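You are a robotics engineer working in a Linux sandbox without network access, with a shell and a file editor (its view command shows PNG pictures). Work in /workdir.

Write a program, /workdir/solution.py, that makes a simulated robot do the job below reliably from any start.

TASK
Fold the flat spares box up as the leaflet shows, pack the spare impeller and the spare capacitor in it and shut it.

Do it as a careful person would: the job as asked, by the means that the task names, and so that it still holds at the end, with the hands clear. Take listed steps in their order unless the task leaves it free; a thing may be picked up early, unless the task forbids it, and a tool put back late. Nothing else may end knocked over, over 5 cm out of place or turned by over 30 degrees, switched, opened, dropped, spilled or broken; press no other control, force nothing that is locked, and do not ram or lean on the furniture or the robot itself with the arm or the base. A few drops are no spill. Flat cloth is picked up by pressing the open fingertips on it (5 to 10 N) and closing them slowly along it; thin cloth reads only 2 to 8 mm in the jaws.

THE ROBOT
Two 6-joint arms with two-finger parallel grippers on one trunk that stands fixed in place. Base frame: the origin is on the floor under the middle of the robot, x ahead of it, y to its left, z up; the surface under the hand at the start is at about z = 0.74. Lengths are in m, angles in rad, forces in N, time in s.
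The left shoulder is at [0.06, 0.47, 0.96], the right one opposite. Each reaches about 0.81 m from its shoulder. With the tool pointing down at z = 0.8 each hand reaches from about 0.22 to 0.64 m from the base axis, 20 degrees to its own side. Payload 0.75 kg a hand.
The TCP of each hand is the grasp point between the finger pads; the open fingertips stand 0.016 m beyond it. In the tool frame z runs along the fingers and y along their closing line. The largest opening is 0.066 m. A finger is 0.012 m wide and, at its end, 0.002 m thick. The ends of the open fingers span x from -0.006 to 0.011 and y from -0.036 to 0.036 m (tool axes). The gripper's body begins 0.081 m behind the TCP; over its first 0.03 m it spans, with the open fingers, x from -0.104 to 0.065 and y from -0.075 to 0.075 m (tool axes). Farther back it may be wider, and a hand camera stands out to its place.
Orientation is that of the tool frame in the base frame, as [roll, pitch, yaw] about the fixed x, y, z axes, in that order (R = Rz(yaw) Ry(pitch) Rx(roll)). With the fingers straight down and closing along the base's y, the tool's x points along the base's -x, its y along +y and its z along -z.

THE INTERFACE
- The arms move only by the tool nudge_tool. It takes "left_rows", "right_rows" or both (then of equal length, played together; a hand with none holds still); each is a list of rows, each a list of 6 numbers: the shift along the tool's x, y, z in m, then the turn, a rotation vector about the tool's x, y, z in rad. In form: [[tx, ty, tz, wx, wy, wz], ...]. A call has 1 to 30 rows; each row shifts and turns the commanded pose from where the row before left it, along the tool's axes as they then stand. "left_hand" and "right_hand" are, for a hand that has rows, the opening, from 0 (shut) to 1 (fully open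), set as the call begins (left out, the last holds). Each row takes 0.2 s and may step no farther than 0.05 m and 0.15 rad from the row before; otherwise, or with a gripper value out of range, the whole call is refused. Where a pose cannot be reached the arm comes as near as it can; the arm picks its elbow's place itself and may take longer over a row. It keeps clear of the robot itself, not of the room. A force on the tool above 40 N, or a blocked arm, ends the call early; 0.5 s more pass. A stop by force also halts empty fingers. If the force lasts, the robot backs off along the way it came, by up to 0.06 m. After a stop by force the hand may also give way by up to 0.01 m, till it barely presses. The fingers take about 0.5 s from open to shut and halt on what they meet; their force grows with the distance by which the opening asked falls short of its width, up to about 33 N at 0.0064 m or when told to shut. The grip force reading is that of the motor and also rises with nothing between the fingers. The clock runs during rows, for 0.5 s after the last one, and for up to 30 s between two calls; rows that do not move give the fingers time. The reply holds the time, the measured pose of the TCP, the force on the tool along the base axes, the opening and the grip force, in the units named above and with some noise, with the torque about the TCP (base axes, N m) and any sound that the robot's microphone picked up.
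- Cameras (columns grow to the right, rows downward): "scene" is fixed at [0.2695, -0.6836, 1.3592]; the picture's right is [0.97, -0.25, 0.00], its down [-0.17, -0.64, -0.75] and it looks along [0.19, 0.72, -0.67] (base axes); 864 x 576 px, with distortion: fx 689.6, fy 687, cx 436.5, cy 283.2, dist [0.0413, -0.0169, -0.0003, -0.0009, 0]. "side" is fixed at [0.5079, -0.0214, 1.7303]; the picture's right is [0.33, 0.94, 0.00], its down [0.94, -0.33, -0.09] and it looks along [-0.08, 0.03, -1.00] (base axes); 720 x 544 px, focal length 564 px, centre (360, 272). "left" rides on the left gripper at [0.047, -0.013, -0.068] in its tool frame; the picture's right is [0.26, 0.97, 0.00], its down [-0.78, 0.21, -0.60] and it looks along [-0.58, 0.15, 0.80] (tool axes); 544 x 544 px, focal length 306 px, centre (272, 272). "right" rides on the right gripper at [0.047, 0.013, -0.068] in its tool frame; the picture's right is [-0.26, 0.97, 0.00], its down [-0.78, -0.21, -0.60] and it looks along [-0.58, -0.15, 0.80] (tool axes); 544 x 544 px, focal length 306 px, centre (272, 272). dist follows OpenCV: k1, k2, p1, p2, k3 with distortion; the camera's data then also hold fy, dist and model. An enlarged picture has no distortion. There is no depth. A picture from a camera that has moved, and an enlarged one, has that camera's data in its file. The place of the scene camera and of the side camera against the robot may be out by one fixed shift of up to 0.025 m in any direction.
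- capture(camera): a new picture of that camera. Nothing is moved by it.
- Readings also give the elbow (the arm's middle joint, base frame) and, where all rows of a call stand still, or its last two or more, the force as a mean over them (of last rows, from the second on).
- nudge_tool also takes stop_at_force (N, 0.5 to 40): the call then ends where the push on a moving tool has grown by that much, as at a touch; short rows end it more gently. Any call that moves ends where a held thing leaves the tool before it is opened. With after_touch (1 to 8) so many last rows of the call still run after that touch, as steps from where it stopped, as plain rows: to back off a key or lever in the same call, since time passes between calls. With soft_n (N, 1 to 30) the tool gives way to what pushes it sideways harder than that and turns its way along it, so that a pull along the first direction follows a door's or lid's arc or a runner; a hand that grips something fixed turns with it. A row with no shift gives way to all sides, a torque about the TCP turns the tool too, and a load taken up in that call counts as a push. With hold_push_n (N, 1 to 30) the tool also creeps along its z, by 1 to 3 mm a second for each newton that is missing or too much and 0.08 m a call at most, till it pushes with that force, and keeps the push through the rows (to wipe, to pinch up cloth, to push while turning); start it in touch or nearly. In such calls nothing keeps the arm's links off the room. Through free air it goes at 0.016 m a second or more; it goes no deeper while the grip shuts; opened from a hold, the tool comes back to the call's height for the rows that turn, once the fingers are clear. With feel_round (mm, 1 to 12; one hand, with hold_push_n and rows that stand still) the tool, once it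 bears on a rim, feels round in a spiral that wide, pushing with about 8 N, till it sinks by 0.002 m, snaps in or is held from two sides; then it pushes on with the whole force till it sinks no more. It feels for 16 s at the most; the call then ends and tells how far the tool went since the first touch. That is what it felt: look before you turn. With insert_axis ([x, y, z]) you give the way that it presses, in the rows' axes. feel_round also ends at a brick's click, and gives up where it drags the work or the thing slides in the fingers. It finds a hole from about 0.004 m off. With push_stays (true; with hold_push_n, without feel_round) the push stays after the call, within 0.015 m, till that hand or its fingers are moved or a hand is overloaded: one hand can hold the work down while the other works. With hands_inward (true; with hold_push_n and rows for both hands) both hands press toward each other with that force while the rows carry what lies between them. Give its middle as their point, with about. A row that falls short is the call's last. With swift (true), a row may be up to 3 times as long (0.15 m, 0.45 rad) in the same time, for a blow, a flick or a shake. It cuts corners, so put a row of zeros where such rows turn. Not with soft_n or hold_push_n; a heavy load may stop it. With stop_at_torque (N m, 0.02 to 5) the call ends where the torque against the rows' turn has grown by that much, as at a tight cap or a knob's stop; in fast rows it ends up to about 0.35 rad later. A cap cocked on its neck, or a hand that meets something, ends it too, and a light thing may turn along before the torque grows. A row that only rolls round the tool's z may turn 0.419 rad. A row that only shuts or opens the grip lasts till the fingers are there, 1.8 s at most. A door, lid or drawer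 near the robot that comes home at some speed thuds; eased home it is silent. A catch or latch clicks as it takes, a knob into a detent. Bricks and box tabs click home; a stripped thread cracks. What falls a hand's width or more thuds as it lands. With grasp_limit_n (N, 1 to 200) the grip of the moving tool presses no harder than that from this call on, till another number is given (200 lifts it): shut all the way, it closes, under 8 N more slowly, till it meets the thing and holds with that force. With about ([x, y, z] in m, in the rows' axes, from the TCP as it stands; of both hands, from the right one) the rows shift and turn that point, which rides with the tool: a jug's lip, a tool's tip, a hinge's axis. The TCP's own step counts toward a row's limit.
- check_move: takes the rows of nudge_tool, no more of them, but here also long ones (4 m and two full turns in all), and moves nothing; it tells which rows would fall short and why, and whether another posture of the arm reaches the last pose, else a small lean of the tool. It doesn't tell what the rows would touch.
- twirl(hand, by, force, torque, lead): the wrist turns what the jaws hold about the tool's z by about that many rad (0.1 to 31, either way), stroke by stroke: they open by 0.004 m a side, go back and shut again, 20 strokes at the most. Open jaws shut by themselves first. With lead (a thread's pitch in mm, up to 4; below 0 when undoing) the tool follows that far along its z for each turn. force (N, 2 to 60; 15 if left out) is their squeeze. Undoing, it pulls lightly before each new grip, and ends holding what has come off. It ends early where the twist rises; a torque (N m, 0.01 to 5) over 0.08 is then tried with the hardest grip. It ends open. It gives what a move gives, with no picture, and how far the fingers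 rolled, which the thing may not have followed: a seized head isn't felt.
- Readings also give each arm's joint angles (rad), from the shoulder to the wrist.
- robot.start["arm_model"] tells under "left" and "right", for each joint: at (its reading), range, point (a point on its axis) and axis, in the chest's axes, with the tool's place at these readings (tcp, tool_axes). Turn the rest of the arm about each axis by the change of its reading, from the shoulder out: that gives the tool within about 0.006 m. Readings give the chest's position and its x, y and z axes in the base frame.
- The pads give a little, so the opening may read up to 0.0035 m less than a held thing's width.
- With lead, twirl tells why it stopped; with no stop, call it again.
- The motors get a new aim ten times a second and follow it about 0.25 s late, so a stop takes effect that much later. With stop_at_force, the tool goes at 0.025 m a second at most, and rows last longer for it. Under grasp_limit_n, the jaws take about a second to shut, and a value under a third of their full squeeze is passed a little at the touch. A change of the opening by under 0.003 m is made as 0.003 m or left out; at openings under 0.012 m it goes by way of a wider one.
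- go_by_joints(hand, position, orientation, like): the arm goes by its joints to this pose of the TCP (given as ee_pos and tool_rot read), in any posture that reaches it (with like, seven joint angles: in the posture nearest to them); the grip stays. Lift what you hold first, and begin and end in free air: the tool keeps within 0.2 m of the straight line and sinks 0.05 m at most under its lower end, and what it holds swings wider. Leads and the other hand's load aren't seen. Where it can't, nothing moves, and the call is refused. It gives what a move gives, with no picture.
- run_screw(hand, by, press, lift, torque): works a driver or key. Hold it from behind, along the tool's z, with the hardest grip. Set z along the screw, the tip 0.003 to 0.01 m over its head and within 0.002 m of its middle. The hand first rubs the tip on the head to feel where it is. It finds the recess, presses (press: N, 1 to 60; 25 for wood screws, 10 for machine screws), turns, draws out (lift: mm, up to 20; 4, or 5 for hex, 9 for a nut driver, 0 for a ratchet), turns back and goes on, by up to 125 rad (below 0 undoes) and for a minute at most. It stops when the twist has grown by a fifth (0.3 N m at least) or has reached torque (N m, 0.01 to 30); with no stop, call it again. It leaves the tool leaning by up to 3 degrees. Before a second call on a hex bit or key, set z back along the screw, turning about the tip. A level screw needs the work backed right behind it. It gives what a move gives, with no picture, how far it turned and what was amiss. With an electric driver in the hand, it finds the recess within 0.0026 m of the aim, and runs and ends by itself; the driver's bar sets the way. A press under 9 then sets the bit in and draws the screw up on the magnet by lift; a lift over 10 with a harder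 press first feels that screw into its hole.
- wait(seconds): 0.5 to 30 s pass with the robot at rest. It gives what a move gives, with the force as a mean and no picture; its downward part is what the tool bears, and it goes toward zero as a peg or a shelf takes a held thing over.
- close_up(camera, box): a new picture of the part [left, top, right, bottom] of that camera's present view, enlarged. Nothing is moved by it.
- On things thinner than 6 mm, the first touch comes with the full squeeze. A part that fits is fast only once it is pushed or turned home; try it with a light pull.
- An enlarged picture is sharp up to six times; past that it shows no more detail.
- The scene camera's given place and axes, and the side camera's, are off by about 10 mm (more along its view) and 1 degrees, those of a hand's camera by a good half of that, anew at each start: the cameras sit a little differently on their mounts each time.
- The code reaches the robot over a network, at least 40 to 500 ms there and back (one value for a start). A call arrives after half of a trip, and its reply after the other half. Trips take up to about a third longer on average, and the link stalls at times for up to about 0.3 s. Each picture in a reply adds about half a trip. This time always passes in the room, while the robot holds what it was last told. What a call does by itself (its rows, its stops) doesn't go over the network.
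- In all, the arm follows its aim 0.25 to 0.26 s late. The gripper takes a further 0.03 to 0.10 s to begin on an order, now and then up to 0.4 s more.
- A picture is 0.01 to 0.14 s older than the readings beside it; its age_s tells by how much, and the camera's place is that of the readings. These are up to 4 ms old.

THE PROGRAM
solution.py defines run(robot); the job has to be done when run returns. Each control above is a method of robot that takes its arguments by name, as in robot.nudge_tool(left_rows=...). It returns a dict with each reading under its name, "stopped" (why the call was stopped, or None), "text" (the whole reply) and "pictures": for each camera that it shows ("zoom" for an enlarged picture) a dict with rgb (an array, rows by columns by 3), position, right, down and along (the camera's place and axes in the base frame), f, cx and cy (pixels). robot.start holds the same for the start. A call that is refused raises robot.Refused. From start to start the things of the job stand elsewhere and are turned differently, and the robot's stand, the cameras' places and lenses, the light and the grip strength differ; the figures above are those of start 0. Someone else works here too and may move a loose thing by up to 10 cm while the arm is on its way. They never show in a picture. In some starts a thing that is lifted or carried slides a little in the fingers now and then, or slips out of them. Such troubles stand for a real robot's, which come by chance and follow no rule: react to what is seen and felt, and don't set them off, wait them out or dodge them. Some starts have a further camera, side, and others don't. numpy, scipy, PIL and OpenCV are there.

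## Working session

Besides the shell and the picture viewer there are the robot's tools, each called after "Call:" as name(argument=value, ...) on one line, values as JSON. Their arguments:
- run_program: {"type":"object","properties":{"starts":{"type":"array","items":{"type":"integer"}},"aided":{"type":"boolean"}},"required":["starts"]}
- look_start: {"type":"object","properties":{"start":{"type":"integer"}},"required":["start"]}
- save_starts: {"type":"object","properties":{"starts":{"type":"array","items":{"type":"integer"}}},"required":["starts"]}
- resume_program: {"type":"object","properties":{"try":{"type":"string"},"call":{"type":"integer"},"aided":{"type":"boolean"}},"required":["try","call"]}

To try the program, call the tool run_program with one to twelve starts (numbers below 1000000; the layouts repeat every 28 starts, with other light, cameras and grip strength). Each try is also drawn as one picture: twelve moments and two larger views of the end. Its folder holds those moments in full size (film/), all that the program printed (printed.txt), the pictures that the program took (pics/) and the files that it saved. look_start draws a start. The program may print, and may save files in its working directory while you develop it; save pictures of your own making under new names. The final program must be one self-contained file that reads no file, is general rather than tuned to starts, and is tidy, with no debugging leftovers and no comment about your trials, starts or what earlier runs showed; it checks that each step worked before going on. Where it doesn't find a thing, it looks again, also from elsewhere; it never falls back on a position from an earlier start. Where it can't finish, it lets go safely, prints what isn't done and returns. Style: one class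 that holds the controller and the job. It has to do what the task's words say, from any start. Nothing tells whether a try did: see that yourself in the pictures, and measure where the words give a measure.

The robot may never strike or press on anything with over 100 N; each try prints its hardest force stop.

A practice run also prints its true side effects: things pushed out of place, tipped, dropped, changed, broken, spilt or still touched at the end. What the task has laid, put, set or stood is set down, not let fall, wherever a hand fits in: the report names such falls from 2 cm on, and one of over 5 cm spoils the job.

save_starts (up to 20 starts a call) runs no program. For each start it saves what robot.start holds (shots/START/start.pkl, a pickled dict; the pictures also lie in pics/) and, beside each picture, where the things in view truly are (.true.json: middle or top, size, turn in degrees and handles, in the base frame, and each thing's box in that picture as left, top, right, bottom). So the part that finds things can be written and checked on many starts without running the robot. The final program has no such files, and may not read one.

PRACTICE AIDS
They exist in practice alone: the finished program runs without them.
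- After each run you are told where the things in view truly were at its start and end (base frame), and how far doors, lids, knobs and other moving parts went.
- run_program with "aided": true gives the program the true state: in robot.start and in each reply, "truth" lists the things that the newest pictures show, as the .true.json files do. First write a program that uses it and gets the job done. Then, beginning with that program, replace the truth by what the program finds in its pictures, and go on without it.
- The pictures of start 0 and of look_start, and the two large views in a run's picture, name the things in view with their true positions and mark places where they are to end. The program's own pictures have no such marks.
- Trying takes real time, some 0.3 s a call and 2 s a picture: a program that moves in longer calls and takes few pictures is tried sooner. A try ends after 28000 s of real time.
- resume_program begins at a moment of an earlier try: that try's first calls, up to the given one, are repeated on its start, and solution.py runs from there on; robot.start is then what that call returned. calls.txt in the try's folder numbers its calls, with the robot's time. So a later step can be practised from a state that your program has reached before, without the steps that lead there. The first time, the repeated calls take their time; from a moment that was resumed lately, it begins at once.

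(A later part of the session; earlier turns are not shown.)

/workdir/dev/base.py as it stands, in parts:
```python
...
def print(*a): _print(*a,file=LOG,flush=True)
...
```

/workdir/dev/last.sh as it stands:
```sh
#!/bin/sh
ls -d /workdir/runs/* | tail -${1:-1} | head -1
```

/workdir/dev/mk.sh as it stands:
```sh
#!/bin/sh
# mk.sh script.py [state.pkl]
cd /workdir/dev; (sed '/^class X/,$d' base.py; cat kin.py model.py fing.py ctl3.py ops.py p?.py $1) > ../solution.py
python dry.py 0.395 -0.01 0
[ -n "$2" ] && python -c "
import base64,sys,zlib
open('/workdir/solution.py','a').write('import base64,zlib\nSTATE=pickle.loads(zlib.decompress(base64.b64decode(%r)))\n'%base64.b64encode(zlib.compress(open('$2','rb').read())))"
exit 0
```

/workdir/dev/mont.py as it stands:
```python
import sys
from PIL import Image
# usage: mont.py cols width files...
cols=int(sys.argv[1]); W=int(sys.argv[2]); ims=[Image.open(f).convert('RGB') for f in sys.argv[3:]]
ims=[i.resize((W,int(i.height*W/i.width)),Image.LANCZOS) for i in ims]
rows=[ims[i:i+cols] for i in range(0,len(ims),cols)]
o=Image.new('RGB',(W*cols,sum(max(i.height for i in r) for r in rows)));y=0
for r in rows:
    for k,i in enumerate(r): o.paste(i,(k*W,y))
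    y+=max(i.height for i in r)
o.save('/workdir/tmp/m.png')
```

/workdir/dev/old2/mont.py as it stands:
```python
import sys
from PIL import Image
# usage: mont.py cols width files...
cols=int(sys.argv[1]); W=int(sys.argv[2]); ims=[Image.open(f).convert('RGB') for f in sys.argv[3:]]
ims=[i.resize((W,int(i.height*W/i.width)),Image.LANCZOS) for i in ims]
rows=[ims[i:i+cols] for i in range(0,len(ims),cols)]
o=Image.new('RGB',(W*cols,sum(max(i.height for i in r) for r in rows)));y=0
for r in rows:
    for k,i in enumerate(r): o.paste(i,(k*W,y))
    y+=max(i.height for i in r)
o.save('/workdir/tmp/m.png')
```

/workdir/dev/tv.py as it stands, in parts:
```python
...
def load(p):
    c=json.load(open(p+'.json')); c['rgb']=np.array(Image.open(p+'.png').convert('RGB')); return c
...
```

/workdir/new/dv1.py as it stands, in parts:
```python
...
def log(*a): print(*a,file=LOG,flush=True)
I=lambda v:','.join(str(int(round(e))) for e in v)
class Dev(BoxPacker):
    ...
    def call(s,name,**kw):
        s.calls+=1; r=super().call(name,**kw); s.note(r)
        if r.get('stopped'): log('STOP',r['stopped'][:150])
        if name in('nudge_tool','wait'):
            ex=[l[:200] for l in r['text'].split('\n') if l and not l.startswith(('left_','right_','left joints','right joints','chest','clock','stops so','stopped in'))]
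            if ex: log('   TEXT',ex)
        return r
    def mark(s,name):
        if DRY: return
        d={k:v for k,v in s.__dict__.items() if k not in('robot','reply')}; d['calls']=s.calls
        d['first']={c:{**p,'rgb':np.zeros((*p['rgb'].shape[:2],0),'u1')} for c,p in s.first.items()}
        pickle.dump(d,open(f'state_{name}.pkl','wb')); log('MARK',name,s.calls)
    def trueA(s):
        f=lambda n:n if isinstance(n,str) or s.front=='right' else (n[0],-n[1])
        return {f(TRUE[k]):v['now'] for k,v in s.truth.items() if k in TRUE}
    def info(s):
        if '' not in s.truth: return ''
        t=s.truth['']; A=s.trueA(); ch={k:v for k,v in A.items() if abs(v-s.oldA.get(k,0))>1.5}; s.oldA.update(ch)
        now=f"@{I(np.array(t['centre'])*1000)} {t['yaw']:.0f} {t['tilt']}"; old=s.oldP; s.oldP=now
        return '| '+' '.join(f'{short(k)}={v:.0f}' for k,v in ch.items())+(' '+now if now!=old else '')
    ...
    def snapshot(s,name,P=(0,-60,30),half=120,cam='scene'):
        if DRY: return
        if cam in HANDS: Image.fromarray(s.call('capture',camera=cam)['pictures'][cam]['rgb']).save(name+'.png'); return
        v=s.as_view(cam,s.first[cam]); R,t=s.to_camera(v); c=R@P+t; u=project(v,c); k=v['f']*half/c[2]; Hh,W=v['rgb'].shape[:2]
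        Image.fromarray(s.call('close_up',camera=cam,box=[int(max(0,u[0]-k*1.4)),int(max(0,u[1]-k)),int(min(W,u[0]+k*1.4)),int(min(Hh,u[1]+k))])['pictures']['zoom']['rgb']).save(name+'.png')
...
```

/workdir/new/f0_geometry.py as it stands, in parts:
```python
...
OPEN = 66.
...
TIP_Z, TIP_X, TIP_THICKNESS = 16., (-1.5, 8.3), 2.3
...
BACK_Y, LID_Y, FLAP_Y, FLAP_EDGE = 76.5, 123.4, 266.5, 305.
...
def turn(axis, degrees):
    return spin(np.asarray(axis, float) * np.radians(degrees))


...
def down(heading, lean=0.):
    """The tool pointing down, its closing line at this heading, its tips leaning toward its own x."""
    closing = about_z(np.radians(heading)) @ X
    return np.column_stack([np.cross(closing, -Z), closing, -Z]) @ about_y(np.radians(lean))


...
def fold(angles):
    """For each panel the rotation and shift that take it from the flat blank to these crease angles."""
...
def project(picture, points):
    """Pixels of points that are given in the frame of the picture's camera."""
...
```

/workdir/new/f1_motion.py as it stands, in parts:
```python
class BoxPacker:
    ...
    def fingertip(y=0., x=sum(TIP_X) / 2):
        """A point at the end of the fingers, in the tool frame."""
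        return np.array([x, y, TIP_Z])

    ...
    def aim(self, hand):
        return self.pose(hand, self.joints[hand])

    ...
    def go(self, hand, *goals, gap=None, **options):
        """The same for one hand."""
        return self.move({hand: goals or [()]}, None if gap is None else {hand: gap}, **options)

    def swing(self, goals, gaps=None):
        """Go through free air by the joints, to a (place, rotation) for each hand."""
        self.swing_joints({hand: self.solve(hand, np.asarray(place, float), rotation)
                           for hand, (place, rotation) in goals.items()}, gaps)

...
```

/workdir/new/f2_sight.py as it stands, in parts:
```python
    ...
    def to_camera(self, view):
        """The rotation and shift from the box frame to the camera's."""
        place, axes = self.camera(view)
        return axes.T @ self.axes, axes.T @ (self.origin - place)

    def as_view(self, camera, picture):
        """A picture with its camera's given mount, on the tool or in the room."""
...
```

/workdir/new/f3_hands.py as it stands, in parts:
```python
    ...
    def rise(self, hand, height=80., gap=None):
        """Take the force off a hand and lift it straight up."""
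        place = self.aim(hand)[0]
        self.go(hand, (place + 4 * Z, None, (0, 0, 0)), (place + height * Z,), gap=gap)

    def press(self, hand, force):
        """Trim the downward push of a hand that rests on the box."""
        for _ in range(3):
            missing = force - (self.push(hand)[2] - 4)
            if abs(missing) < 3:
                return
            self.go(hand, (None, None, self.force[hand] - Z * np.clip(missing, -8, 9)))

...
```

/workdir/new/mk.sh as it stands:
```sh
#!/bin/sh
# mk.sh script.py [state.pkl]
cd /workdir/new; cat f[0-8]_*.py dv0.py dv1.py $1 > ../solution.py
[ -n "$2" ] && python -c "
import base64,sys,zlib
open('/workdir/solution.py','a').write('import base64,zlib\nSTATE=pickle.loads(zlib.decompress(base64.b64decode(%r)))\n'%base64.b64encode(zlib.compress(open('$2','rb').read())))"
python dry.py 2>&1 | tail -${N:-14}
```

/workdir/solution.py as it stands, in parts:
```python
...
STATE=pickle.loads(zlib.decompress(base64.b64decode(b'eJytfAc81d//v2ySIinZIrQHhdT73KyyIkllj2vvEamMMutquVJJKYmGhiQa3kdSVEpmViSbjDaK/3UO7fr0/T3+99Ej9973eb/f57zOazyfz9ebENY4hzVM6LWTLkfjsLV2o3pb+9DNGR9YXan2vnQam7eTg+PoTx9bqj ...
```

View /workdir/tmp/m.png

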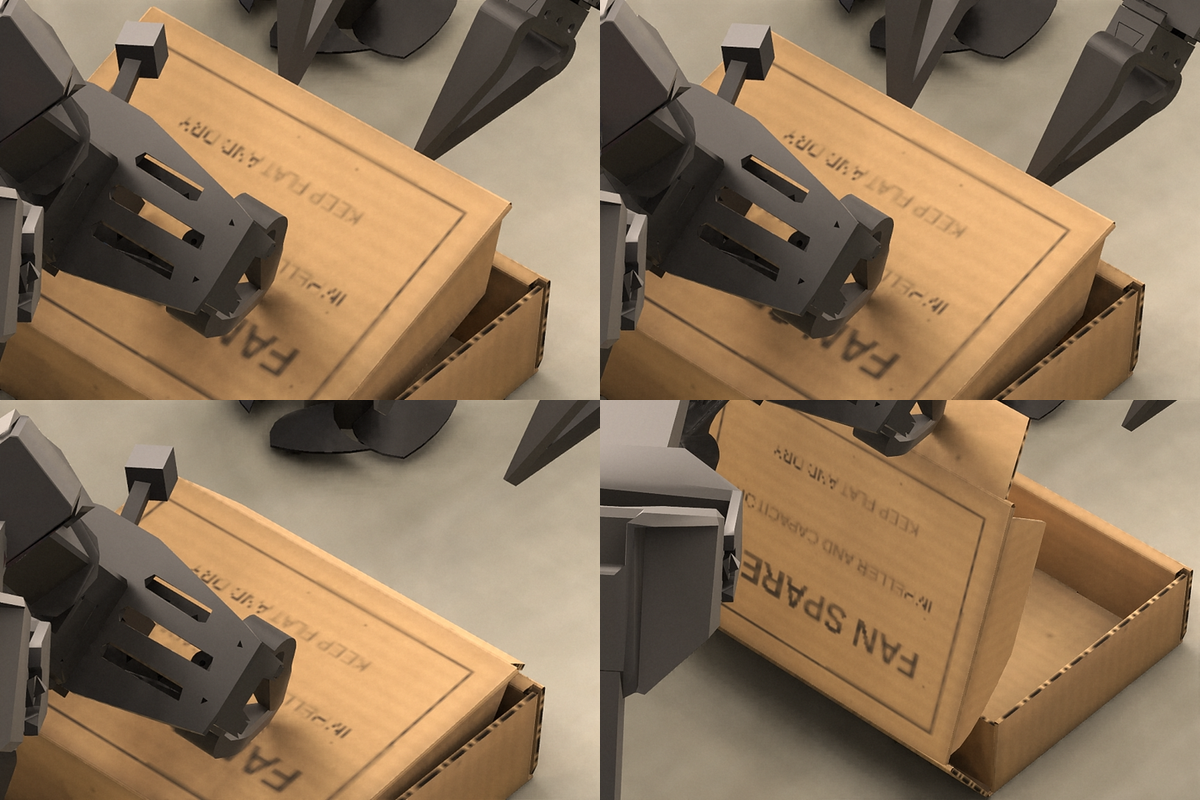

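```bash
cd /workdir/new; cat > x3.py <<'E'
def run(robot):
    s=Dev(robot,STATE); s.keep_views=True; hand=s.rear; g=s.front
    def fl(l,f,r,force=2.):
        R,t=fold({'back':90,'lid':l,'flap':f})['flap']
        return R@(0,FLAP_Y+r,0)+t,down(180,-45),force*R[:,2]
    s.tip[g]=s.fingertip(x=TIP_X[0])
    s.go(g,((0,-112,80),),((0,-105,120),down(180,-45)),fl(60,40,28,0))
    s.go(g,fl(65,55,26,1),fl(65,70,25,2),step=5)
    s.tip[hand]=s.fingertip(x=TIP_X[1])
    p=s.aim(hand)[0]; s.go(hand,(p+(0,6,8),None,(0,0,0)),((0,90,66),),((0,88,42),),((0,78,42),),step=10)
    s.snapshot('s0',(0,0,60),110)
    s.go(g,fl(65,85,23,4),fl(66,100,21,6),fl(68,112,20,7),step=3)
    s.snapshot('s1',(0,-40,60),80)
    s.go(g,fl(73,112,20,7),fl(76,108,19,7),fl(78.5,104,18,7),step=3)
    s.snapshot('s2',(0,-40,60),80)
    s.go(g,((0,-75,62),None,(0,0,0)),((0,-90,70),),((0,-100,100),),step=5)
    s.snapshot('s3',(0,-40,60),80); s.mark('tucked')
    s.tip[g]=s.fingertip(x=TIP_X[1])
    s.go(g,((0,-52,100),down(180,-27)),((0,-52,82),))
    s.go(g,((0,-54,50),None,-8*Z),step=3,stay=3); s.press(g,14)
    s.call('wait',seconds=5)
    s.snapshot('s4',(0,0,40),100); s.mark('pressed')
    s.rise(g,60); s.go(hand,((0,100,45),),((0,130,110),))
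    for k in range(3): s.call('wait',seconds=20); s.call('capture',camera='scene'); s.call('capture',camera='left'); log(s.info(), s.trueA().get('lid'), s.trueA().get('back'), s.trueA().get('flap'))
    s.snapshot('s9',(0,0,40),100)
E
N=30 ./mk.sh x3.py ../runs/062_start5/state_ready.pkl
```

```text
|  63.8 90.5 49.6
|  63.8 90.5 49.6
|  63.8 90.5 49.6
time 89
```

Call:
resume_program(try="062_start5", call=440, aided=true)

```text
start 5: the program ran to its end; ended at 717 s after 29 calls; force stops 0; side effects: none; picture: runs/064_start5/film.png
truly, at the start (base frame, m): flat spares box middle [0.387, -0.017, 0.741], turned -14.0 degrees; spare impeller middle [0.534, -0.287, 0.752], turned -124.0 degrees; flat spares box inside top [0.387, -0.015, 0.743], turned -14.0 degrees; spare capacitor middle [0.41, 0.456, 0.752], turned 113.0 degrees; flat spares box inner wall middle [0.349, -0.166, 0.741], turned to 0.0 degrees (shut 90.0, open 0.0); flat spares box wall top middle [0.355, -0.14, 0.741], turned to -0.0 degrees (shut 90.0, open 0.0); flat spares box front wall middle [0.362, -0.114, 0.741], turned to -0.0 degrees (shut 90.0, open 0.0); flat spares box right front ear middle [0.478, -0.146, 0.741], turned to -0.0 degrees (shut 90.0, open 0.0); flat spares box left front ear middle [0.245, -0.087, 0.741], turned to -0.0 degrees (shut 90.0, open 0.0); flat spares box right side middle [0.503, -0.047, 0.741], turned to 0.0 degrees (shut 90.0, open 0.0); flat spares box left lid wing middle [0.329, 0.202, 0.741], turned to 0.0 degrees (shut 90.0, open 0.0); flat spares box left back ear middle [0.295, 0.109, 0.741], turned to 0.0 degrees (shut 90.0, open 0.0); flat spares box lid middle [0.435, 0.172, 0.741], turned to 0.0 degrees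 (shut 90.0, open 0.0); flat spares box left side middle [0.27, 0.012, 0.741], turned to 0.0 degrees (shut 90.0, open 0.0); flat spares box back wall middle [0.411, 0.08, 0.741], turned to -0.0 degrees (shut 90.0, open 0.0); flat spares box lid flap middle [0.457, 0.26, 0.741], turned to 0.0 degrees (shut 90.0, open 0.0)
truly, at the end (base frame, m): flat spares box middle [0.411, -0.11, 0.741], turned 2.0 degrees; spare impeller middle [0.534, -0.287, 0.752], turned -124.0 degrees; flat spares box inside top [0.411, -0.108, 0.743], turned 2.0 degrees; spare capacitor middle [0.41, 0.456, 0.752], turned 113.0 degrees; flat spares box lid middle [0.407, -0.003, 0.849], turned to 39.7 degrees (shut 90.0, open 0.0); flat spares box wall top middle [0.413, -0.184, 0.789], turned to 87.0 degrees (shut 90.0, open 0.0); flat spares box lid flap middle [0.408, -0.017, 0.933], turned to 50.6 degrees (shut 90.0, open 0.0); flat spares box inner wall middle [0.413, -0.18, 0.766], turned to 92.1 degrees (shut 90.0, open 0.0); flat spares box left lid wing middle [0.318, -0.024, 0.852], turned to 97.7 degrees (shut 90.0, open 0.0); flat spares box front wall middle [0.414, -0.187, 0.765], turned to 89.4 degrees (shut 90.0, open 0.0); flat spares box right lid wing middle [0.496, -0.017, 0.852], turned to 100.1 degrees (shut 90.0, open 0.0); flat spares box back wall middle [0.408, -0.018, 0.76], turned to 49.9 degrees (shut 90.0, open 0.0); flat spares box left front ear middle [0.346, -0.186, 0.765], turned to 89.6 degrees (shut 90.0, open 0.0); flat spares box left side middle [0.314, -0.114, 0.765], turned to 89.5 degrees (shut 90.0, open 0.0); flat spares box right side middle [0.508, -0.107, 0.765], turned to 89.2 degrees (shut 90.0, open 0.0); flat spares box left back ear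 middle [0.338, -0.039, 0.765], turned to 89.0 degrees (shut 90.0, open 0.0)
truly, parts that move: flat spares box inner wall turns from 90 (shut) to 0 (open) degrees: 0 at the start, 0 to 92.1 on the way, 92.1 at the end; flat spares box wall top turns from 90 (shut) to 0 (open) degrees: -0 at the start, -0 to 87 on the way, 87 at the end; flat spares box front wall turns from 90 (shut) to 0 (open) degrees: -0 at the start, -0 to 89.4 on the way, 89.4 at the end; flat spares box right front ear turns from 90 (shut) to 0 (open) degrees: -0 at the start, -0 to -0 on the way, -0 at the end; flat spares box left front ear turns from 90 (shut) to 0 (open) degrees: -0 at the start, -0 to 89.6 on the way, 89.6 at the end; flat spares box right side turns from 90 (shut) to 0 (open) degrees: 0 at the start, 0 to 89.2 on the way, 89.2 at the end; flat spares box left lid wing turns from 90 (shut) to 0 (open) degrees: 0 at the start, 0 to 97.8 on the way, 97.7 at the end; flat spares box left back ear turns from 90 (shut) to 0 (open) degrees: 0 at the start, 0 to 90.1 on the way, 89 at the end
```

```bash
cd /workdir; d=$(dev/last.sh); cut -c1-190 $d/log.txt; python dev/mont.py 3 480 $d/s0.png $d/s1.png $d/s2.png $d/s3.png $d/s4.png $d/s9.png
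```

```text
run:6 r 0,-76,116 e0,-1,-1 F-7,-4,3 g66.0/0 | 
run:7 r 0,-73,90 e0,-1,-2 F-8,-5,4 g66.0/0 | lid=69 flap=60 @408,-81,741 3 0
run:9 l 1,80,41 e1,2,-1 F-7,8,3 g66.0/0 |  @409,-80,741 2 0
run:11 r 4,-60,83 e4,-2,1 F-6,-12,6 g66.0/0 | lid=76 back=85 flap=89 @410,-79,741 2 0
run:13 r -3,-60,59 e-3,5,0 F1,2,3 g66.0/0 | lid=40 back=52 flap=51 @411,-108,741 2 0
run:15 r -1,-100,97 e-1,0,-3 F7,4,-6 g66.0/0 |  @411,-109,741 2 0
MARK tucked 450
run:18 r -3,-53,78 e-3,-1,-4 F-5,-3,2 g66.0/0 |  @411,-110,741 2 0
run:19 r -5,-58,39 e-5,-4,-11 F2,1,3 g66.0/0 | 
press:6 r -8,-61,30 e-8,-7,-20 F1,1,3 g66.0/0 | 
press:6 r -12,-65,23 e-12,-11,-27 F2,1,2 g66.0/0 | 
press:6 r -17,-69,14 e-17,-15,-36 F1,1,3 g66.0/0 | 
MARK pressed 457
rise:3 r 0,-54,110 e0,0,0 F-2,-1,-5 g66.0/0 | 
run:22 l 0,132,108 e0,2,-2 F7,-7,-4 g66.0/0 | back=50
|  39.7 49.9 50.6
|  39.7 49.9 50.6
|  39.7 49.9 50.6
```

View /workdir/tmp/m.png

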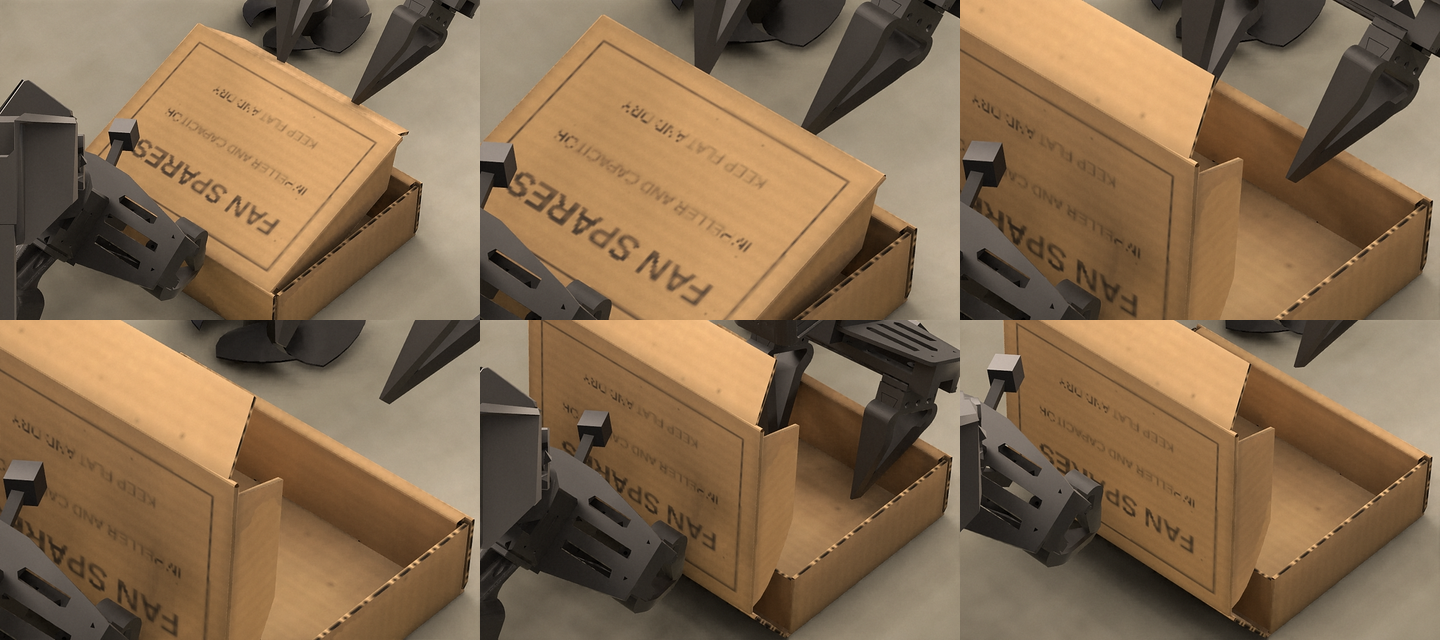

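```bash
cd /workdir/new; python - <<'E'
s=open('dv1.py').read()
s=s.replace("""now=f"@{I(np.array(t['centre'])*1000)} {t['yaw']:.0f} {t['tilt']}";""","""now=f"@{I(np.array(t['centre'])*1000)} {t['yaw']:.0f} {t['tilt']} rel {I((s.axes.T@(np.array(t['centre'])*1000-s.origin))[:2])}";""")
open('dv1.py','w').write(s)
E
cat > x3.py <<'E'
def run(robot):
    s=Dev(robot,STATE); s.keep_views=True; hand=s.rear; g=s.front; log(s.origin)
    fork=turn(X,40)@down(90); gap=26
    s.tip[g]=s.fingertip(-gap/2)
    s.go(g,((0,-112,80),),((0,-125,125),fork),((0,-80,118),),gap=gap)
    s.go(g,((0,-76,98),),((0,-71,89),None,2*Y),step=5)
    s.tip[hand]=s.fingertip(x=TIP_X[1])
    p=s.aim(hand)[0]; s.go(hand,(p+(0,6,8),None,(0,0,0)),((0,90,66),),((0,90,42),),((0,77,42),None,-2*Y),step=10)
    s.snapshot('s0',(0,0,60),110)
    s.go(g,((0,-58,80),None,5*Y),step=3)
    s.go(g,((0,-55,70),None,6*Y),step=3)
    s.snapshot('s1',(0,-40,60),80)
    s.go(g,((0,-59,55),None,6*Y-2*Z),step=3); s.go(hand)
    s.snapshot('s2',(0,-40,60),80); s.mark('tucked')
    s.tip[g]=s.fingertip(gap/2+1); p=s.aim(g)[0]
    s.go(g,(p,turn(X,20)@down(90),(0,0,0)),(p,down(90)),step=5)
    s.snapshot('s3',(0,-40,60),80)
    s.go(g,((0,-42,50),None,-8*Z),step=3,stay=3); s.press(g,14)
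    s.call('wait',seconds=5)
    s.snapshot('s4',(0,0,40),100); s.mark('pressed')
    s.rise(g,25); s.call('wait',seconds=10);  s.go(hand,((0,100,45),),((0,130,110),)); s.rise(g,60)
    for k in range(3): s.call('wait',seconds=20); s.call('capture',camera='scene'); s.call('capture',camera='left'); log(s.info(), s.trueA().get('lid'), s.trueA().get('back'), s.trueA().get('flap'))
    s.snapshot('s9',(0,0,40),100)
E
N=30 ./mk.sh x3.py ../runs/062_start5/state_ready.pkl
```

```text
[408.12704838 -81.79054109 739.66787759]
|  @408,-84,741 2 0 rel 0,-2 63.8 90.5 49.6
|  63.8 90.5 49.6
|  63.8 90.5 49.6
time 100
```

Call:
resume_program(try="062_start5", call=440, aided=true)

```text
start 5: the program ran to its end; ended at 727 s after 30 calls; force stops 0; side effects: none; picture: runs/065_start5/film.png
truly, at the start (base frame, m): flat spares box middle [0.387, -0.017, 0.741], turned -14.0 degrees; spare impeller middle [0.534, -0.287, 0.752], turned -124.0 degrees; flat spares box inside top [0.387, -0.015, 0.743], turned -14.0 degrees; spare capacitor middle [0.41, 0.456, 0.752], turned 113.0 degrees; flat spares box inner wall middle [0.349, -0.166, 0.741], turned to 0.0 degrees (shut 90.0, open 0.0); flat spares box wall top middle [0.355, -0.14, 0.741], turned to -0.0 degrees (shut 90.0, open 0.0); flat spares box front wall middle [0.362, -0.114, 0.741], turned to -0.0 degrees (shut 90.0, open 0.0); flat spares box right front ear middle [0.478, -0.146, 0.741], turned to -0.0 degrees (shut 90.0, open 0.0); flat spares box left front ear middle [0.245, -0.087, 0.741], turned to -0.0 degrees (shut 90.0, open 0.0); flat spares box right side middle [0.503, -0.047, 0.741], turned to 0.0 degrees (shut 90.0, open 0.0); flat spares box left lid wing middle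 [0.329, 0.202, 0.741], turned to 0.0 degrees (shut 90.0, open 0.0); flat spares box left back ear middle [0.295, 0.109, 0.741], turned to 0.0 degrees (shut 90.0, open 0.0); flat spares box lid middle [0.435, 0.172, 0.741], turned to 0.0 degrees (shut 90.0, open 0.0); flat spares box left side middle [0.27, 0.012, 0.741], turned to 0.0 degrees (shut 90.0, open 0.0); flat spares box back wall middle [0.411, 0.08, 0.741], turned to -0.0 degrees (shut 90.0, open 0.0); flat spares box lid flap middle [0.457, 0.26, 0.741], turned to 0.0 degrees (shut 90.0, open 0.0)
truly, at the end (base frame, m): flat spares box middle [0.404, -0.088, 0.741], turned 2.0 degrees; spare impeller middle [0.534, -0.287, 0.752], turned -124.0 degrees; flat spares box inside top [0.404, -0.086, 0.743], turned 2.0 degrees; spare capacitor middle [0.41, 0.456, 0.752], turned 113.0 degrees; flat spares box wall top middle [0.407, -0.161, 0.789], turned to 86.9 degrees (shut 90.0, open 0.0); flat spares box back wall middle [0.402, -0.01, 0.765], turned to 88.0 degrees (shut 90.0, open 0.0); flat spares box lid middle [0.404, -0.081, 0.785], turned to 94.7 degrees (shut 90.0, open 0.0); flat spares box inner wall middle [0.407, -0.157, 0.766], turned to 92.2 degrees (shut 90.0, open 0.0); flat spares box front wall middle [0.407, -0.165, 0.765], turned to 89.4 degrees (shut 90.0, open 0.0); flat spares box lid flap middle [0.407, -0.153, 0.763], turned to 85.1 degrees (shut 90.0, open 0.0); flat spares box left back ear middle [0.332, -0.017, 0.765], turned to 89.4 degrees (shut 90.0, open 0.0); flat spares box right back ear middle [0.472, -0.012, 0.765], turned to 90.1 degrees (shut 90.0, open 0.0); flat spares box left front ear middle [0.34, -0.163, 0.765], turned to 89.6 degrees (shut 90.0, open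 0.0); flat spares box right lid wing middle [0.493, -0.08, 0.767], turned to 99.8 degrees (shut 90.0, open 0.0); flat spares box right side middle [0.501, -0.084, 0.765], turned to 89.7 degrees (shut 90.0, open 0.0); flat spares box left lid wing middle [0.315, -0.086, 0.767], turned to 97.4 degrees (shut 90.0, open 0.0)
truly, parts that move: flat spares box inner wall turns from 90 (shut) to 0 (open) degrees: 0 at the start, 0 to 92.2 on the way, 92.2 at the end; flat spares box wall top turns from 90 (shut) to 0 (open) degrees: -0 at the start, -0 to 87 on the way, 86.9 at the end; flat spares box front wall turns from 90 (shut) to 0 (open) degrees: -0 at the start, -0 to 89.4 on the way, 89.4 at the end; flat spares box right front ear turns from 90 (shut) to 0 (open) degrees: -0 at the start, -0 to -0 on the way, -0 at the end; flat spares box left front ear turns from 90 (shut) to 0 (open) degrees: -0 at the start, -0 to 89.6 on the way, 89.6 at the end; flat spares box right side turns from 90 (shut) to 0 (open) degrees: 0 at the start, 0 to 89.7 on the way, 89.7 at the end; flat spares box left lid wing turns from 90 (shut) to 0 (open) degrees: 0 at the start, 0 to 97.8 on the way, 97.4 at the end; flat spares box left back ear turns from 90 (shut) to 0 (open) degrees: 0 at the start, 0 to 90.1 on the way, 89.4 at the end
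```

```bash
cd /workdir; d=$(dev/last.sh); cut -c1-190 $d/log.txt; python dev/mont.py 3 480 $d/s0.png $d/s1.png $d/s2.png $d/s3.png $d/s4.png $d/s9.png
```

```text
[408.12704838 -81.79054109 739.66787759]
run:4 r 0,-81,117 e0,-1,-1 F-7,-4,2 g26.0/0 |  @408,-84,741 2 0 rel 0,-2
run:5 r 1,-72,89 e1,-1,0 F-6,-6,4 g26.4/1 | lid=68 flap=66 @408,-81,741 3 0 rel 0,1
run:7 l 1,79,40 e1,2,-2 F-7,10,3 g66.0/0 |  @409,-81,741 3 0 rel 1,1
run:9 r 2,-60,81 e2,-2,1 F-7,-10,5 g26.4/2 | lid=70 back=89 flap=103 @410,-81,741 3 0 rel 2,1
run:10 r 3,-55,72 e3,0,2 F-5,-9,5 g26.4/2 | lid=74 flap=120
run:12 r -1,-59,53 e-1,0,-2 F2,-2,3 g26.2/2 | lid=84 back=87 flap=116 @407,-83,741 2 0 rel -1,-1
run:12 l 1,79,39 e1,2,-3 F-4,8,3 g66.0/0 | 
MARK tucked 450
run:15 r 1,-40,73 e1,-2,0 F-7,-8,2 g25.7/0 | flap=92 @408,-85,741 2 0 rel 0,-3
run:17 r -3,-45,44 e-3,-3,-6 F-4,-3,7 g25.5/0 | lid=94 back=88 flap=86 @405,-87,741 2 0 rel -3,-5
press:6 r -3,-45,44 e-3,-3,-6 F2,3,17 g25.5/0 | 
MARK pressed 456
rise:3 r 0,-43,74 e0,-1,-1 F-1,-2,-5 g25.7/0 |  @404,-88,741 2 0 rel -4,-6
run:20 l -2,131,109 e-2,1,-1 F7,-7,-4 g66.0/0 | 
rise:3 r 0,-43,135 e0,-1,0 F-1,0,-5 g25.7/0 | 
|  94.7 88.0 85.1
|  94.7 88.0 85.1
|  94.7 88.0 85.1
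```

View /workdir/tmp/m.png

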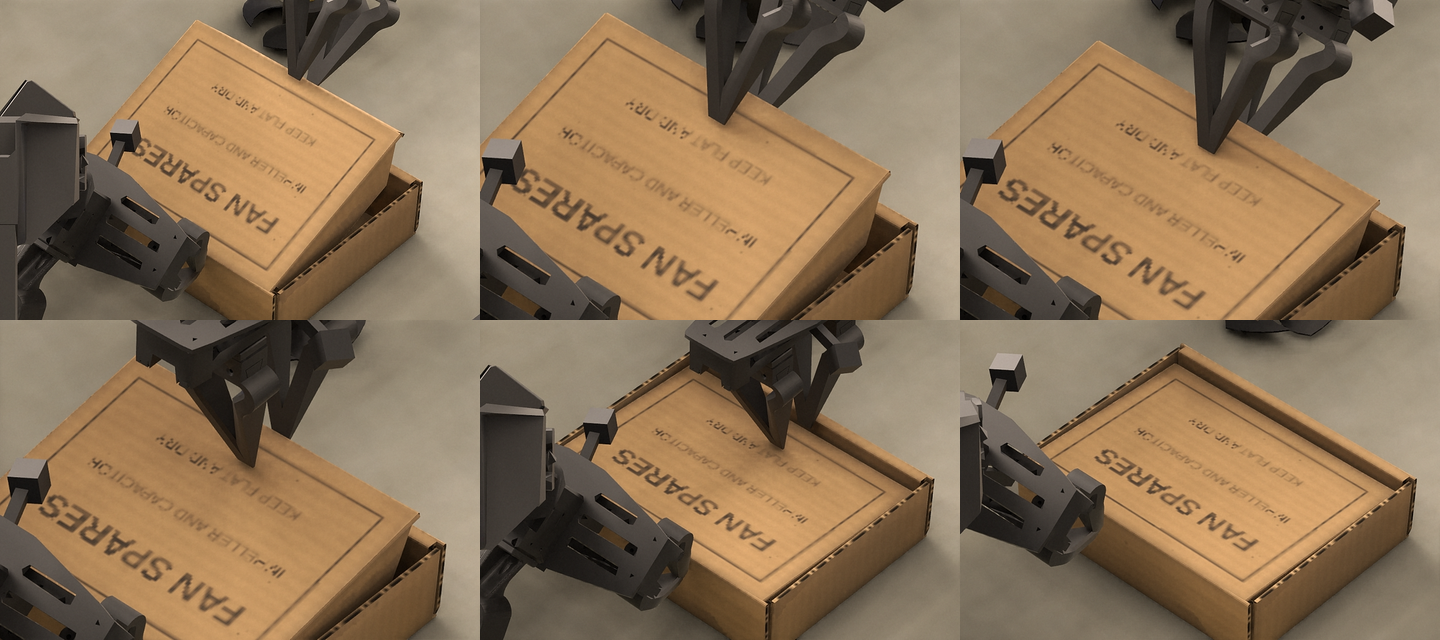

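```bash
cd /workdir; python - <<'E'
import json,glob,pickle,numpy as np
from PIL import Image
tiles=[]
for n in range(20):
    f=f'/workdir/shots/{n}/pics/000_scene.true.json'
    d={t['name']:t for t in json.load(open(f))}
    for g in glob.glob(f'/workdir/shots/{n}/pics/*.true.json'):
        for t in json.load(open(g)): d.setdefault(t['name'],t)
    st=pickle.load(open(f'/workdir/shots/{n}/start.pkl','rb'))
    F=lambda k:(f"{d[k]['centre'][0]*1000:.0f},{d[k]['centre'][1]*1000:.0f} {d[k]['yaw']:.0f} {d[k]['size']} t{d[k]['tilt']}" if k in d else '-')
    print(n,'box',F('flat spares box')[:14],'| imp',F('spare impeller'),'| cap',F('spare capacitor'),'| cam',np.round(st['pictures']['scene']['position'],2),'side' in st['pictures'],[k for k in d if not k.startswith(('flat','spare'))])
    tiles.append(Image.fromarray(st['pictures']['scene']['rgb']).resize((384,256)))
M=Image.new('RGB',(384*5,256*4))
for k,t in enumerate(tiles): M.paste(t,(k%5*384,k//5*256))
M.save('tmp/m.png')
E
```

```text
Traceback (most recent call last):
  File "<stdin>", line 6, in <module>
TypeError: string indices must be integers, not 'str'
```

View /workdir/tmp/m.png

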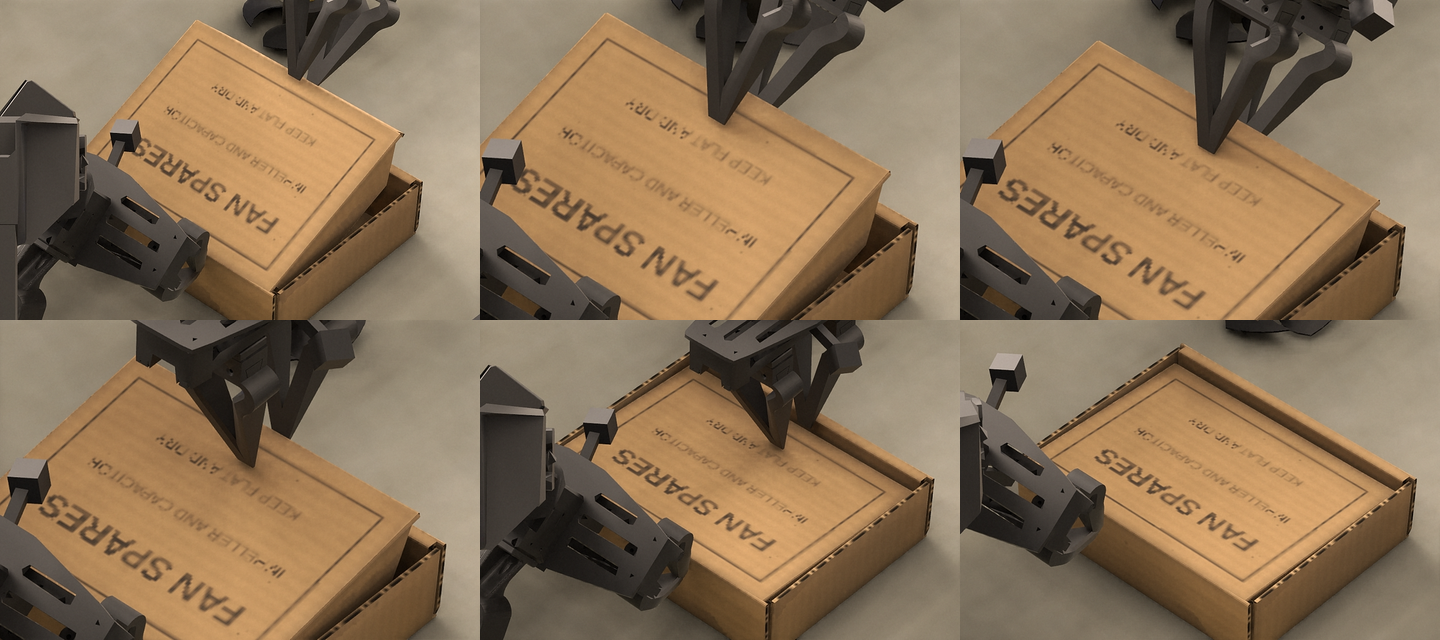

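```bash
cd /workdir; cat > tmp/lay.py <<'E'
import json,glob,pickle,numpy as np
from PIL import Image
tiles=[]
for n in range(20):
    d={}
    for g in glob.glob(f'/workdir/shots/{n}/pics/*.true.json'):
        for t in json.load(open(g))['things']: d.setdefault(t['name'],t)
    st=pickle.load(open(f'/workdir/shots/{n}/start.pkl','rb'))
    F=lambda k:(f"{d[k]['centre'][0]*1000:.0f},{d[k]['centre'][1]*1000:.0f} {d[k]['yaw']:.0f}" if k in d else '-')
    print(n,'box',F('flat spares box'),'| imp',F('spare impeller'),'| cap',F('spare capacitor'),'| cam',np.round(st['pictures']['scene']['position'],2),int('side' in st['pictures']),{str(d[k]['size']) for k in ('spare impeller','spare capacitor') if k in d}-{'[0.098, 0.1, 0.025]','[0.038, 0.024, 0.024]'} or '',[k for k in d if not k.startswith(('flat','spare'))] or '')
    tiles.append(Image.fromarray(st['pictures']['scene']['rgb']).resize((384,256)))
M=Image.new('RGB',(384*5,256*4))
for k,t in enumerate(tiles): M.paste(t,(k%5*384,k//5*256))
M.save('tmp/m.png')
E
python tmp/lay.py
```

```text
0 box 456,-31 10 | imp 522,-322 36 | cap 493,332 87 | cam [ 0.27 -0.68  1.36] 1  
1 box 464,-22 -12 | imp 411,-302 77 | cap 381,312 75 | cam [0.24 0.68 1.38] 1  
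2 box 444,-95 13 | imp 573,-442 -121 | cap 424,295 20 | cam [ 1.09 -0.06  1.54] 1  ['box leaflet']
3 box 381,-3 12 | imp 453,-299 33 | cap 546,248 125 | cam [ 0.25 -0.7   1.33] 1  
4 box 402,2 33 | imp 652,-211 -87 | cap 520,293 132 | cam [0.03 0.41 1.58] 1  
5 box 387,-17 -14 | imp 534,-287 -124 | cap 410,456 113 | cam [-0.49  0.88  1.95] 1  
6 box 483,-5 -170 | imp 420,-425 -51 | cap 519,259 -82 | cam [0.25 0.42 1.58] 1  
7 box 376,-51 12 | imp 489,-360 1 | cap 451,333 -134 | cam [0.35 0.71 1.36] 1  
8 box 382,-96 -17 | imp 520,-403 -5 | cap 372,267 -88 | cam [-0.32  0.88  2.02] 1  
9 box 430,58 -11 | imp 461,-271 53 | cap 647,339 23 | cam [-0.47 -0.49  1.6 ] 1  
10 box 435,-127 16 | imp 487,-409 177 | cap 385,246 114 | cam [-0.17  0.53  1.73] 1  
11 box 429,8 33 | imp 508,-303 -179 | cap 515,335 176 | cam [ 1.28 -0.13  1.72] 1  
12 box 423,78 3 | imp 400,-296 -11 | cap 664,337 168 | cam [0.22 0.78 1.7 ] 1  
13 box 474,-150 3 | imp 522,-433 25 | cap 535,262 174 | cam [ 0.32 -0.94  1.75] 1  
14 box 406,-73 -20 | imp 558,-319 -172 | cap 512,358 88 | cam [ 0.45 -0.72  1.36] 1  
15 box 385,-110 168 | imp 486,-492 178 | cap 587,236 134 | cam [ 0.32 -0.87  1.37] 1  
16 box 416,10 3 | imp 376,-290 26 | cap 625,237 -154 | cam [0.16 0.82 1.62] 1  
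17 box 374,154 151 | imp 396,-276 127 | cap 564,296 -162 | cam [ 0.18 -0.68  1.35] 1  
18 box 453,-5 5 | imp 452,-366 33 | cap 416,372 90 | cam [ 0.32 -1.38  1.86] 1  
19 box 459,47 161 | imp 528,-331 -12 | cap 326,219 106 | cam [ 0.07 -0.73  1.38] 1  
```

View /workdir/tmp/m.png

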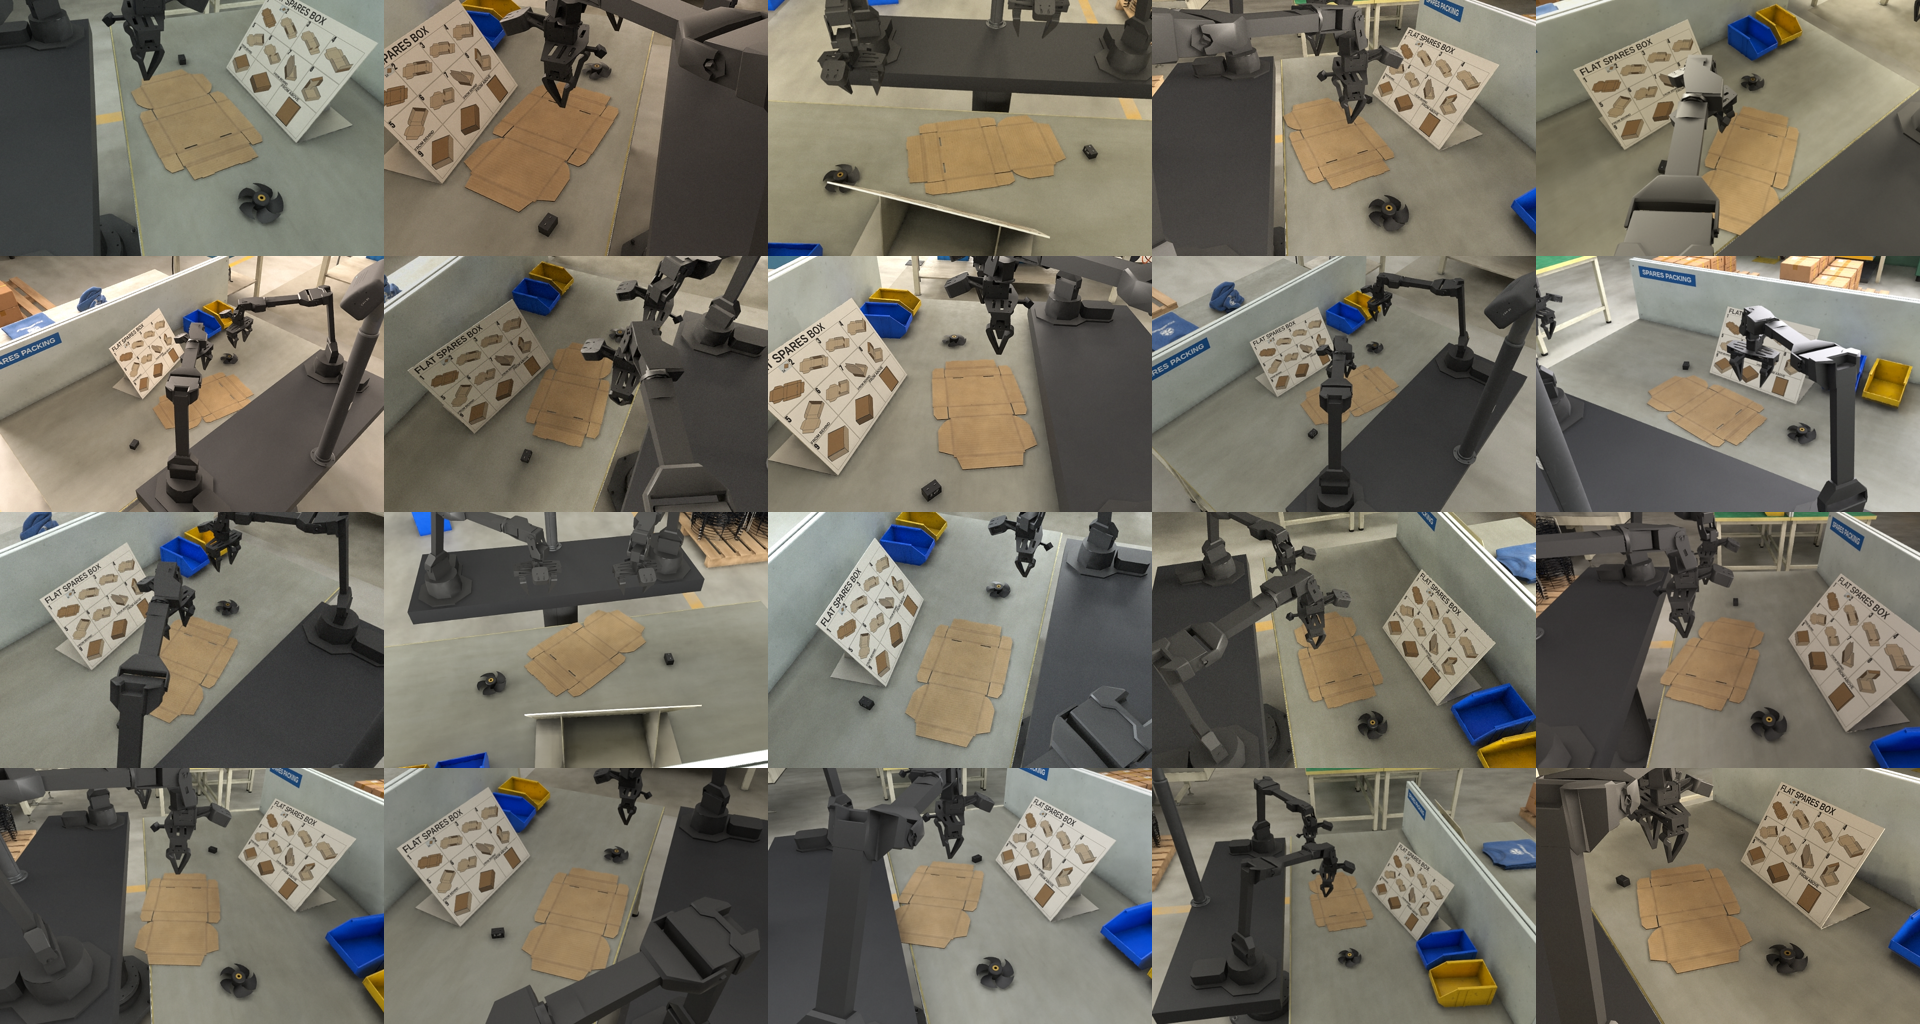

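```bash
cd /workdir/new; cat > x5.py <<'E'
def run(robot):
    s=Dev(robot,STATE); s.origin=np.array([0,0,s.table]); s.axes=np.eye(3); V=[]
    for h,c in (('right',(534,-287)),('left',(410,456))):
        s.tip[h]=s.fingertip()
        for off,rot in (((-60,0,120),down(270)),((-10,0,70),down(270)),((0,0,45),down(270)),((-75,0,25),down(270,50))):
            s.swing({h:(np.r_[c,0]+off,rot)},{h:OPEN})
            v=s.as_view(h,s.call('capture',camera=h)['pictures'][h]); V.append(v)
            R,t=s.to_camera(v); q=R@np.r_[c,12]+t; u=project(v,q); k=v['f']*(65 if h=='right' else 35)/q[2]
            z=s.call('close_up',camera=h,box=np.clip([u[0]-k,u[1]-k,u[0]+k,u[1]+k],0,544).astype(int).tolist())['pictures']['zoom']
            V.append(s.as_view(h,z)); Image.fromarray(z['rgb']).save(f'z{len(V)//2}.png')
        s.rise(h,100)
    pickle.dump((V,s.rig,s.table),open('views.pkl','wb'))
E
N=30 ./mk.sh x5.py ../runs/051_start5/state_found.pkl
```

```text
Traceback (most recent call last):
  File "/workdir/new/dry.py", line 35, in <module>
    f=Fake(); M['run'](f); print('time',round(f.t))
              ~~~~~~~~^^^
  File "<string>", line 1157, in run
KeyError: 'right'
```

Call:
resume_program(try="051_start5", call=48, aided=false)

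```text
start 5: the program ran to its end; ended at 125 s after 26 calls; force stops 0; side effects: none; picture: runs/066_start5/film.png
truly, at the start (base frame, m): flat spares box middle [0.387, -0.017, 0.741], turned -14.0 degrees; spare impeller middle [0.534, -0.287, 0.752], turned -124.0 degrees; flat spares box inside top [0.387, -0.015, 0.743], turned -14.0 degrees; spare capacitor middle [0.41, 0.456, 0.752], turned 113.0 degrees; flat spares box inner wall middle [0.349, -0.166, 0.741], turned to 0.0 degrees (shut 90.0, open 0.0); flat spares box wall top middle [0.355, -0.14, 0.741], turned to -0.0 degrees (shut 90.0, open 0.0); flat spares box front wall middle [0.362, -0.114, 0.741], turned to -0.0 degrees (shut 90.0, open 0.0); flat spares box right front ear middle [0.478, -0.146, 0.741], turned to -0.0 degrees (shut 90.0, open 0.0); flat spares box left front ear middle [0.245, -0.087, 0.741], turned to -0.0 degrees (shut 90.0, open 0.0); flat spares box right side middle [0.503, -0.047, 0.741], turned to 0.0 degrees (shut 90.0, open 0.0); flat spares box left lid wing middle [0.329, 0.202, 0.741], turned to 0.0 degrees (shut 90.0, open 0.0); flat spares box left back ear middle [0.295, 0.109, 0.741], turned to 0.0 degrees (shut 90.0, open 0.0); flat spares box lid middle [0.435, 0.172, 0.741], turned to 0.0 degrees (shut 90.0, open 0.0); flat spares box left side middle [0.27, 0.012, 0.741], turned to 0.0 degrees (shut 90.0, open 0.0); flat spares box back wall middle [0.411, 0.08, 0.741], turned to -0.0 degrees (shut 90.0, open 0.0); flat spares box lid flap middle [0.457, 0.26, 0.741], turned to 0.0 degrees (shut 90.0, open 0.0)
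truly, at the end (base frame, m): flat spares box middle [0.387, -0.017, 0.741], turned -14.0 degrees; spare impeller middle [0.543, -0.342, 0.752], turned -127.0 degrees; flat spares box inside top [0.387, -0.015, 0.743], turned -14.0 degrees; spare capacitor middle [0.41, 0.456, 0.752], turned 113.0 degrees; flat spares box right front ear middle [0.478, -0.146, 0.741], turned to -0.0 degrees (shut 90.0, open 0.0); flat spares box inner wall middle [0.349, -0.166, 0.741], turned to 0.0 degrees (shut 90.0, open 0.0); flat spares box wall top middle [0.355, -0.14, 0.741], turned to -0.0 degrees (shut 90.0, open 0.0); flat spares box front wall middle [0.362, -0.114, 0.741], turned to -0.0 degrees (shut 90.0, open 0.0); flat spares box right side middle [0.503, -0.047, 0.741], turned to 0.0 degrees (shut 90.0, open 0.0); flat spares box lid flap middle [0.457, 0.26, 0.741], turned to 0.0 degrees (shut 90.0, open 0.0); flat spares box left front ear middle [0.245, -0.087, 0.741], turned to -0.0 degrees (shut 90.0, open 0.0); flat spares box left lid wing middle [0.329, 0.202, 0.741], turned to 0.0 degrees (shut 90.0, open 0.0); flat spares box lid middle [0.435, 0.172, 0.741], turned to 0.0 degrees (shut 90.0, open 0.0); flat spares box left side middle [0.27, 0.012, 0.741], turned to 0.0 degrees (shut 90.0, open 0.0); flat spares box right back ear middle [0.527, 0.05, 0.741], turned to 0.0 degrees (shut 90.0, open 0.0); flat spares box back wall middle [0.411, 0.08, 0.741], turned to -0.0 degrees (shut 90.0, open 0.0)
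truly, parts that move: flat spares box inner wall turns from 90 (shut) to 0 (open) degrees: 0 at the start, 0 to 0 on the way, 0 at the end; flat spares box wall top turns from 90 (shut) to 0 (open) degrees: -0 at the start, -0 to -0 on the way, -0 at the end; flat spares box front wall turns from 90 (shut) to 0 (open) degrees: -0 at the start, -0 to -0 on the way, -0 at the end; flat spares box right front ear turns from 90 (shut) to 0 (open) degrees: -0 at the start, -0 to -0 on the way, -0 at the end; flat spares box left front ear turns from 90 (shut) to 0 (open) degrees: -0 at the start, -0 to -0 on the way, -0 at the end; flat spares box right side turns from 90 (shut) to 0 (open) degrees: 0 at the start, 0 to 0 on the way, 0 at the end; flat spares box left lid wing turns from 90 (shut) to 0 (open) degrees: 0 at the start, 0 to 0 on the way, 0 at the end; flat spares box left back ear turns from 90 (shut) to 0 (open) degrees: 0 at the start, 0 to 0 on the way, 0 at the end
```

```bash
cd /workdir; d=$(dev/last.sh); cut -c1-190 $d/log.txt | tail -3; python dev/mont.py 4 440 $d/z?.png
```

```text
   TEXT ["left hand out of reach, approached as far as the arm can: row 21 (row 21: the arm would meet the robot's body; short by 0.019 m and 0.105 rad)"]
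run:5 l 360,522,38 e25,66,13 F4,0,3 g66.0/0 | 
rise:3 l 364,487,129 e29,31,4 F-2,1,-7 g66.0/0 | 
```

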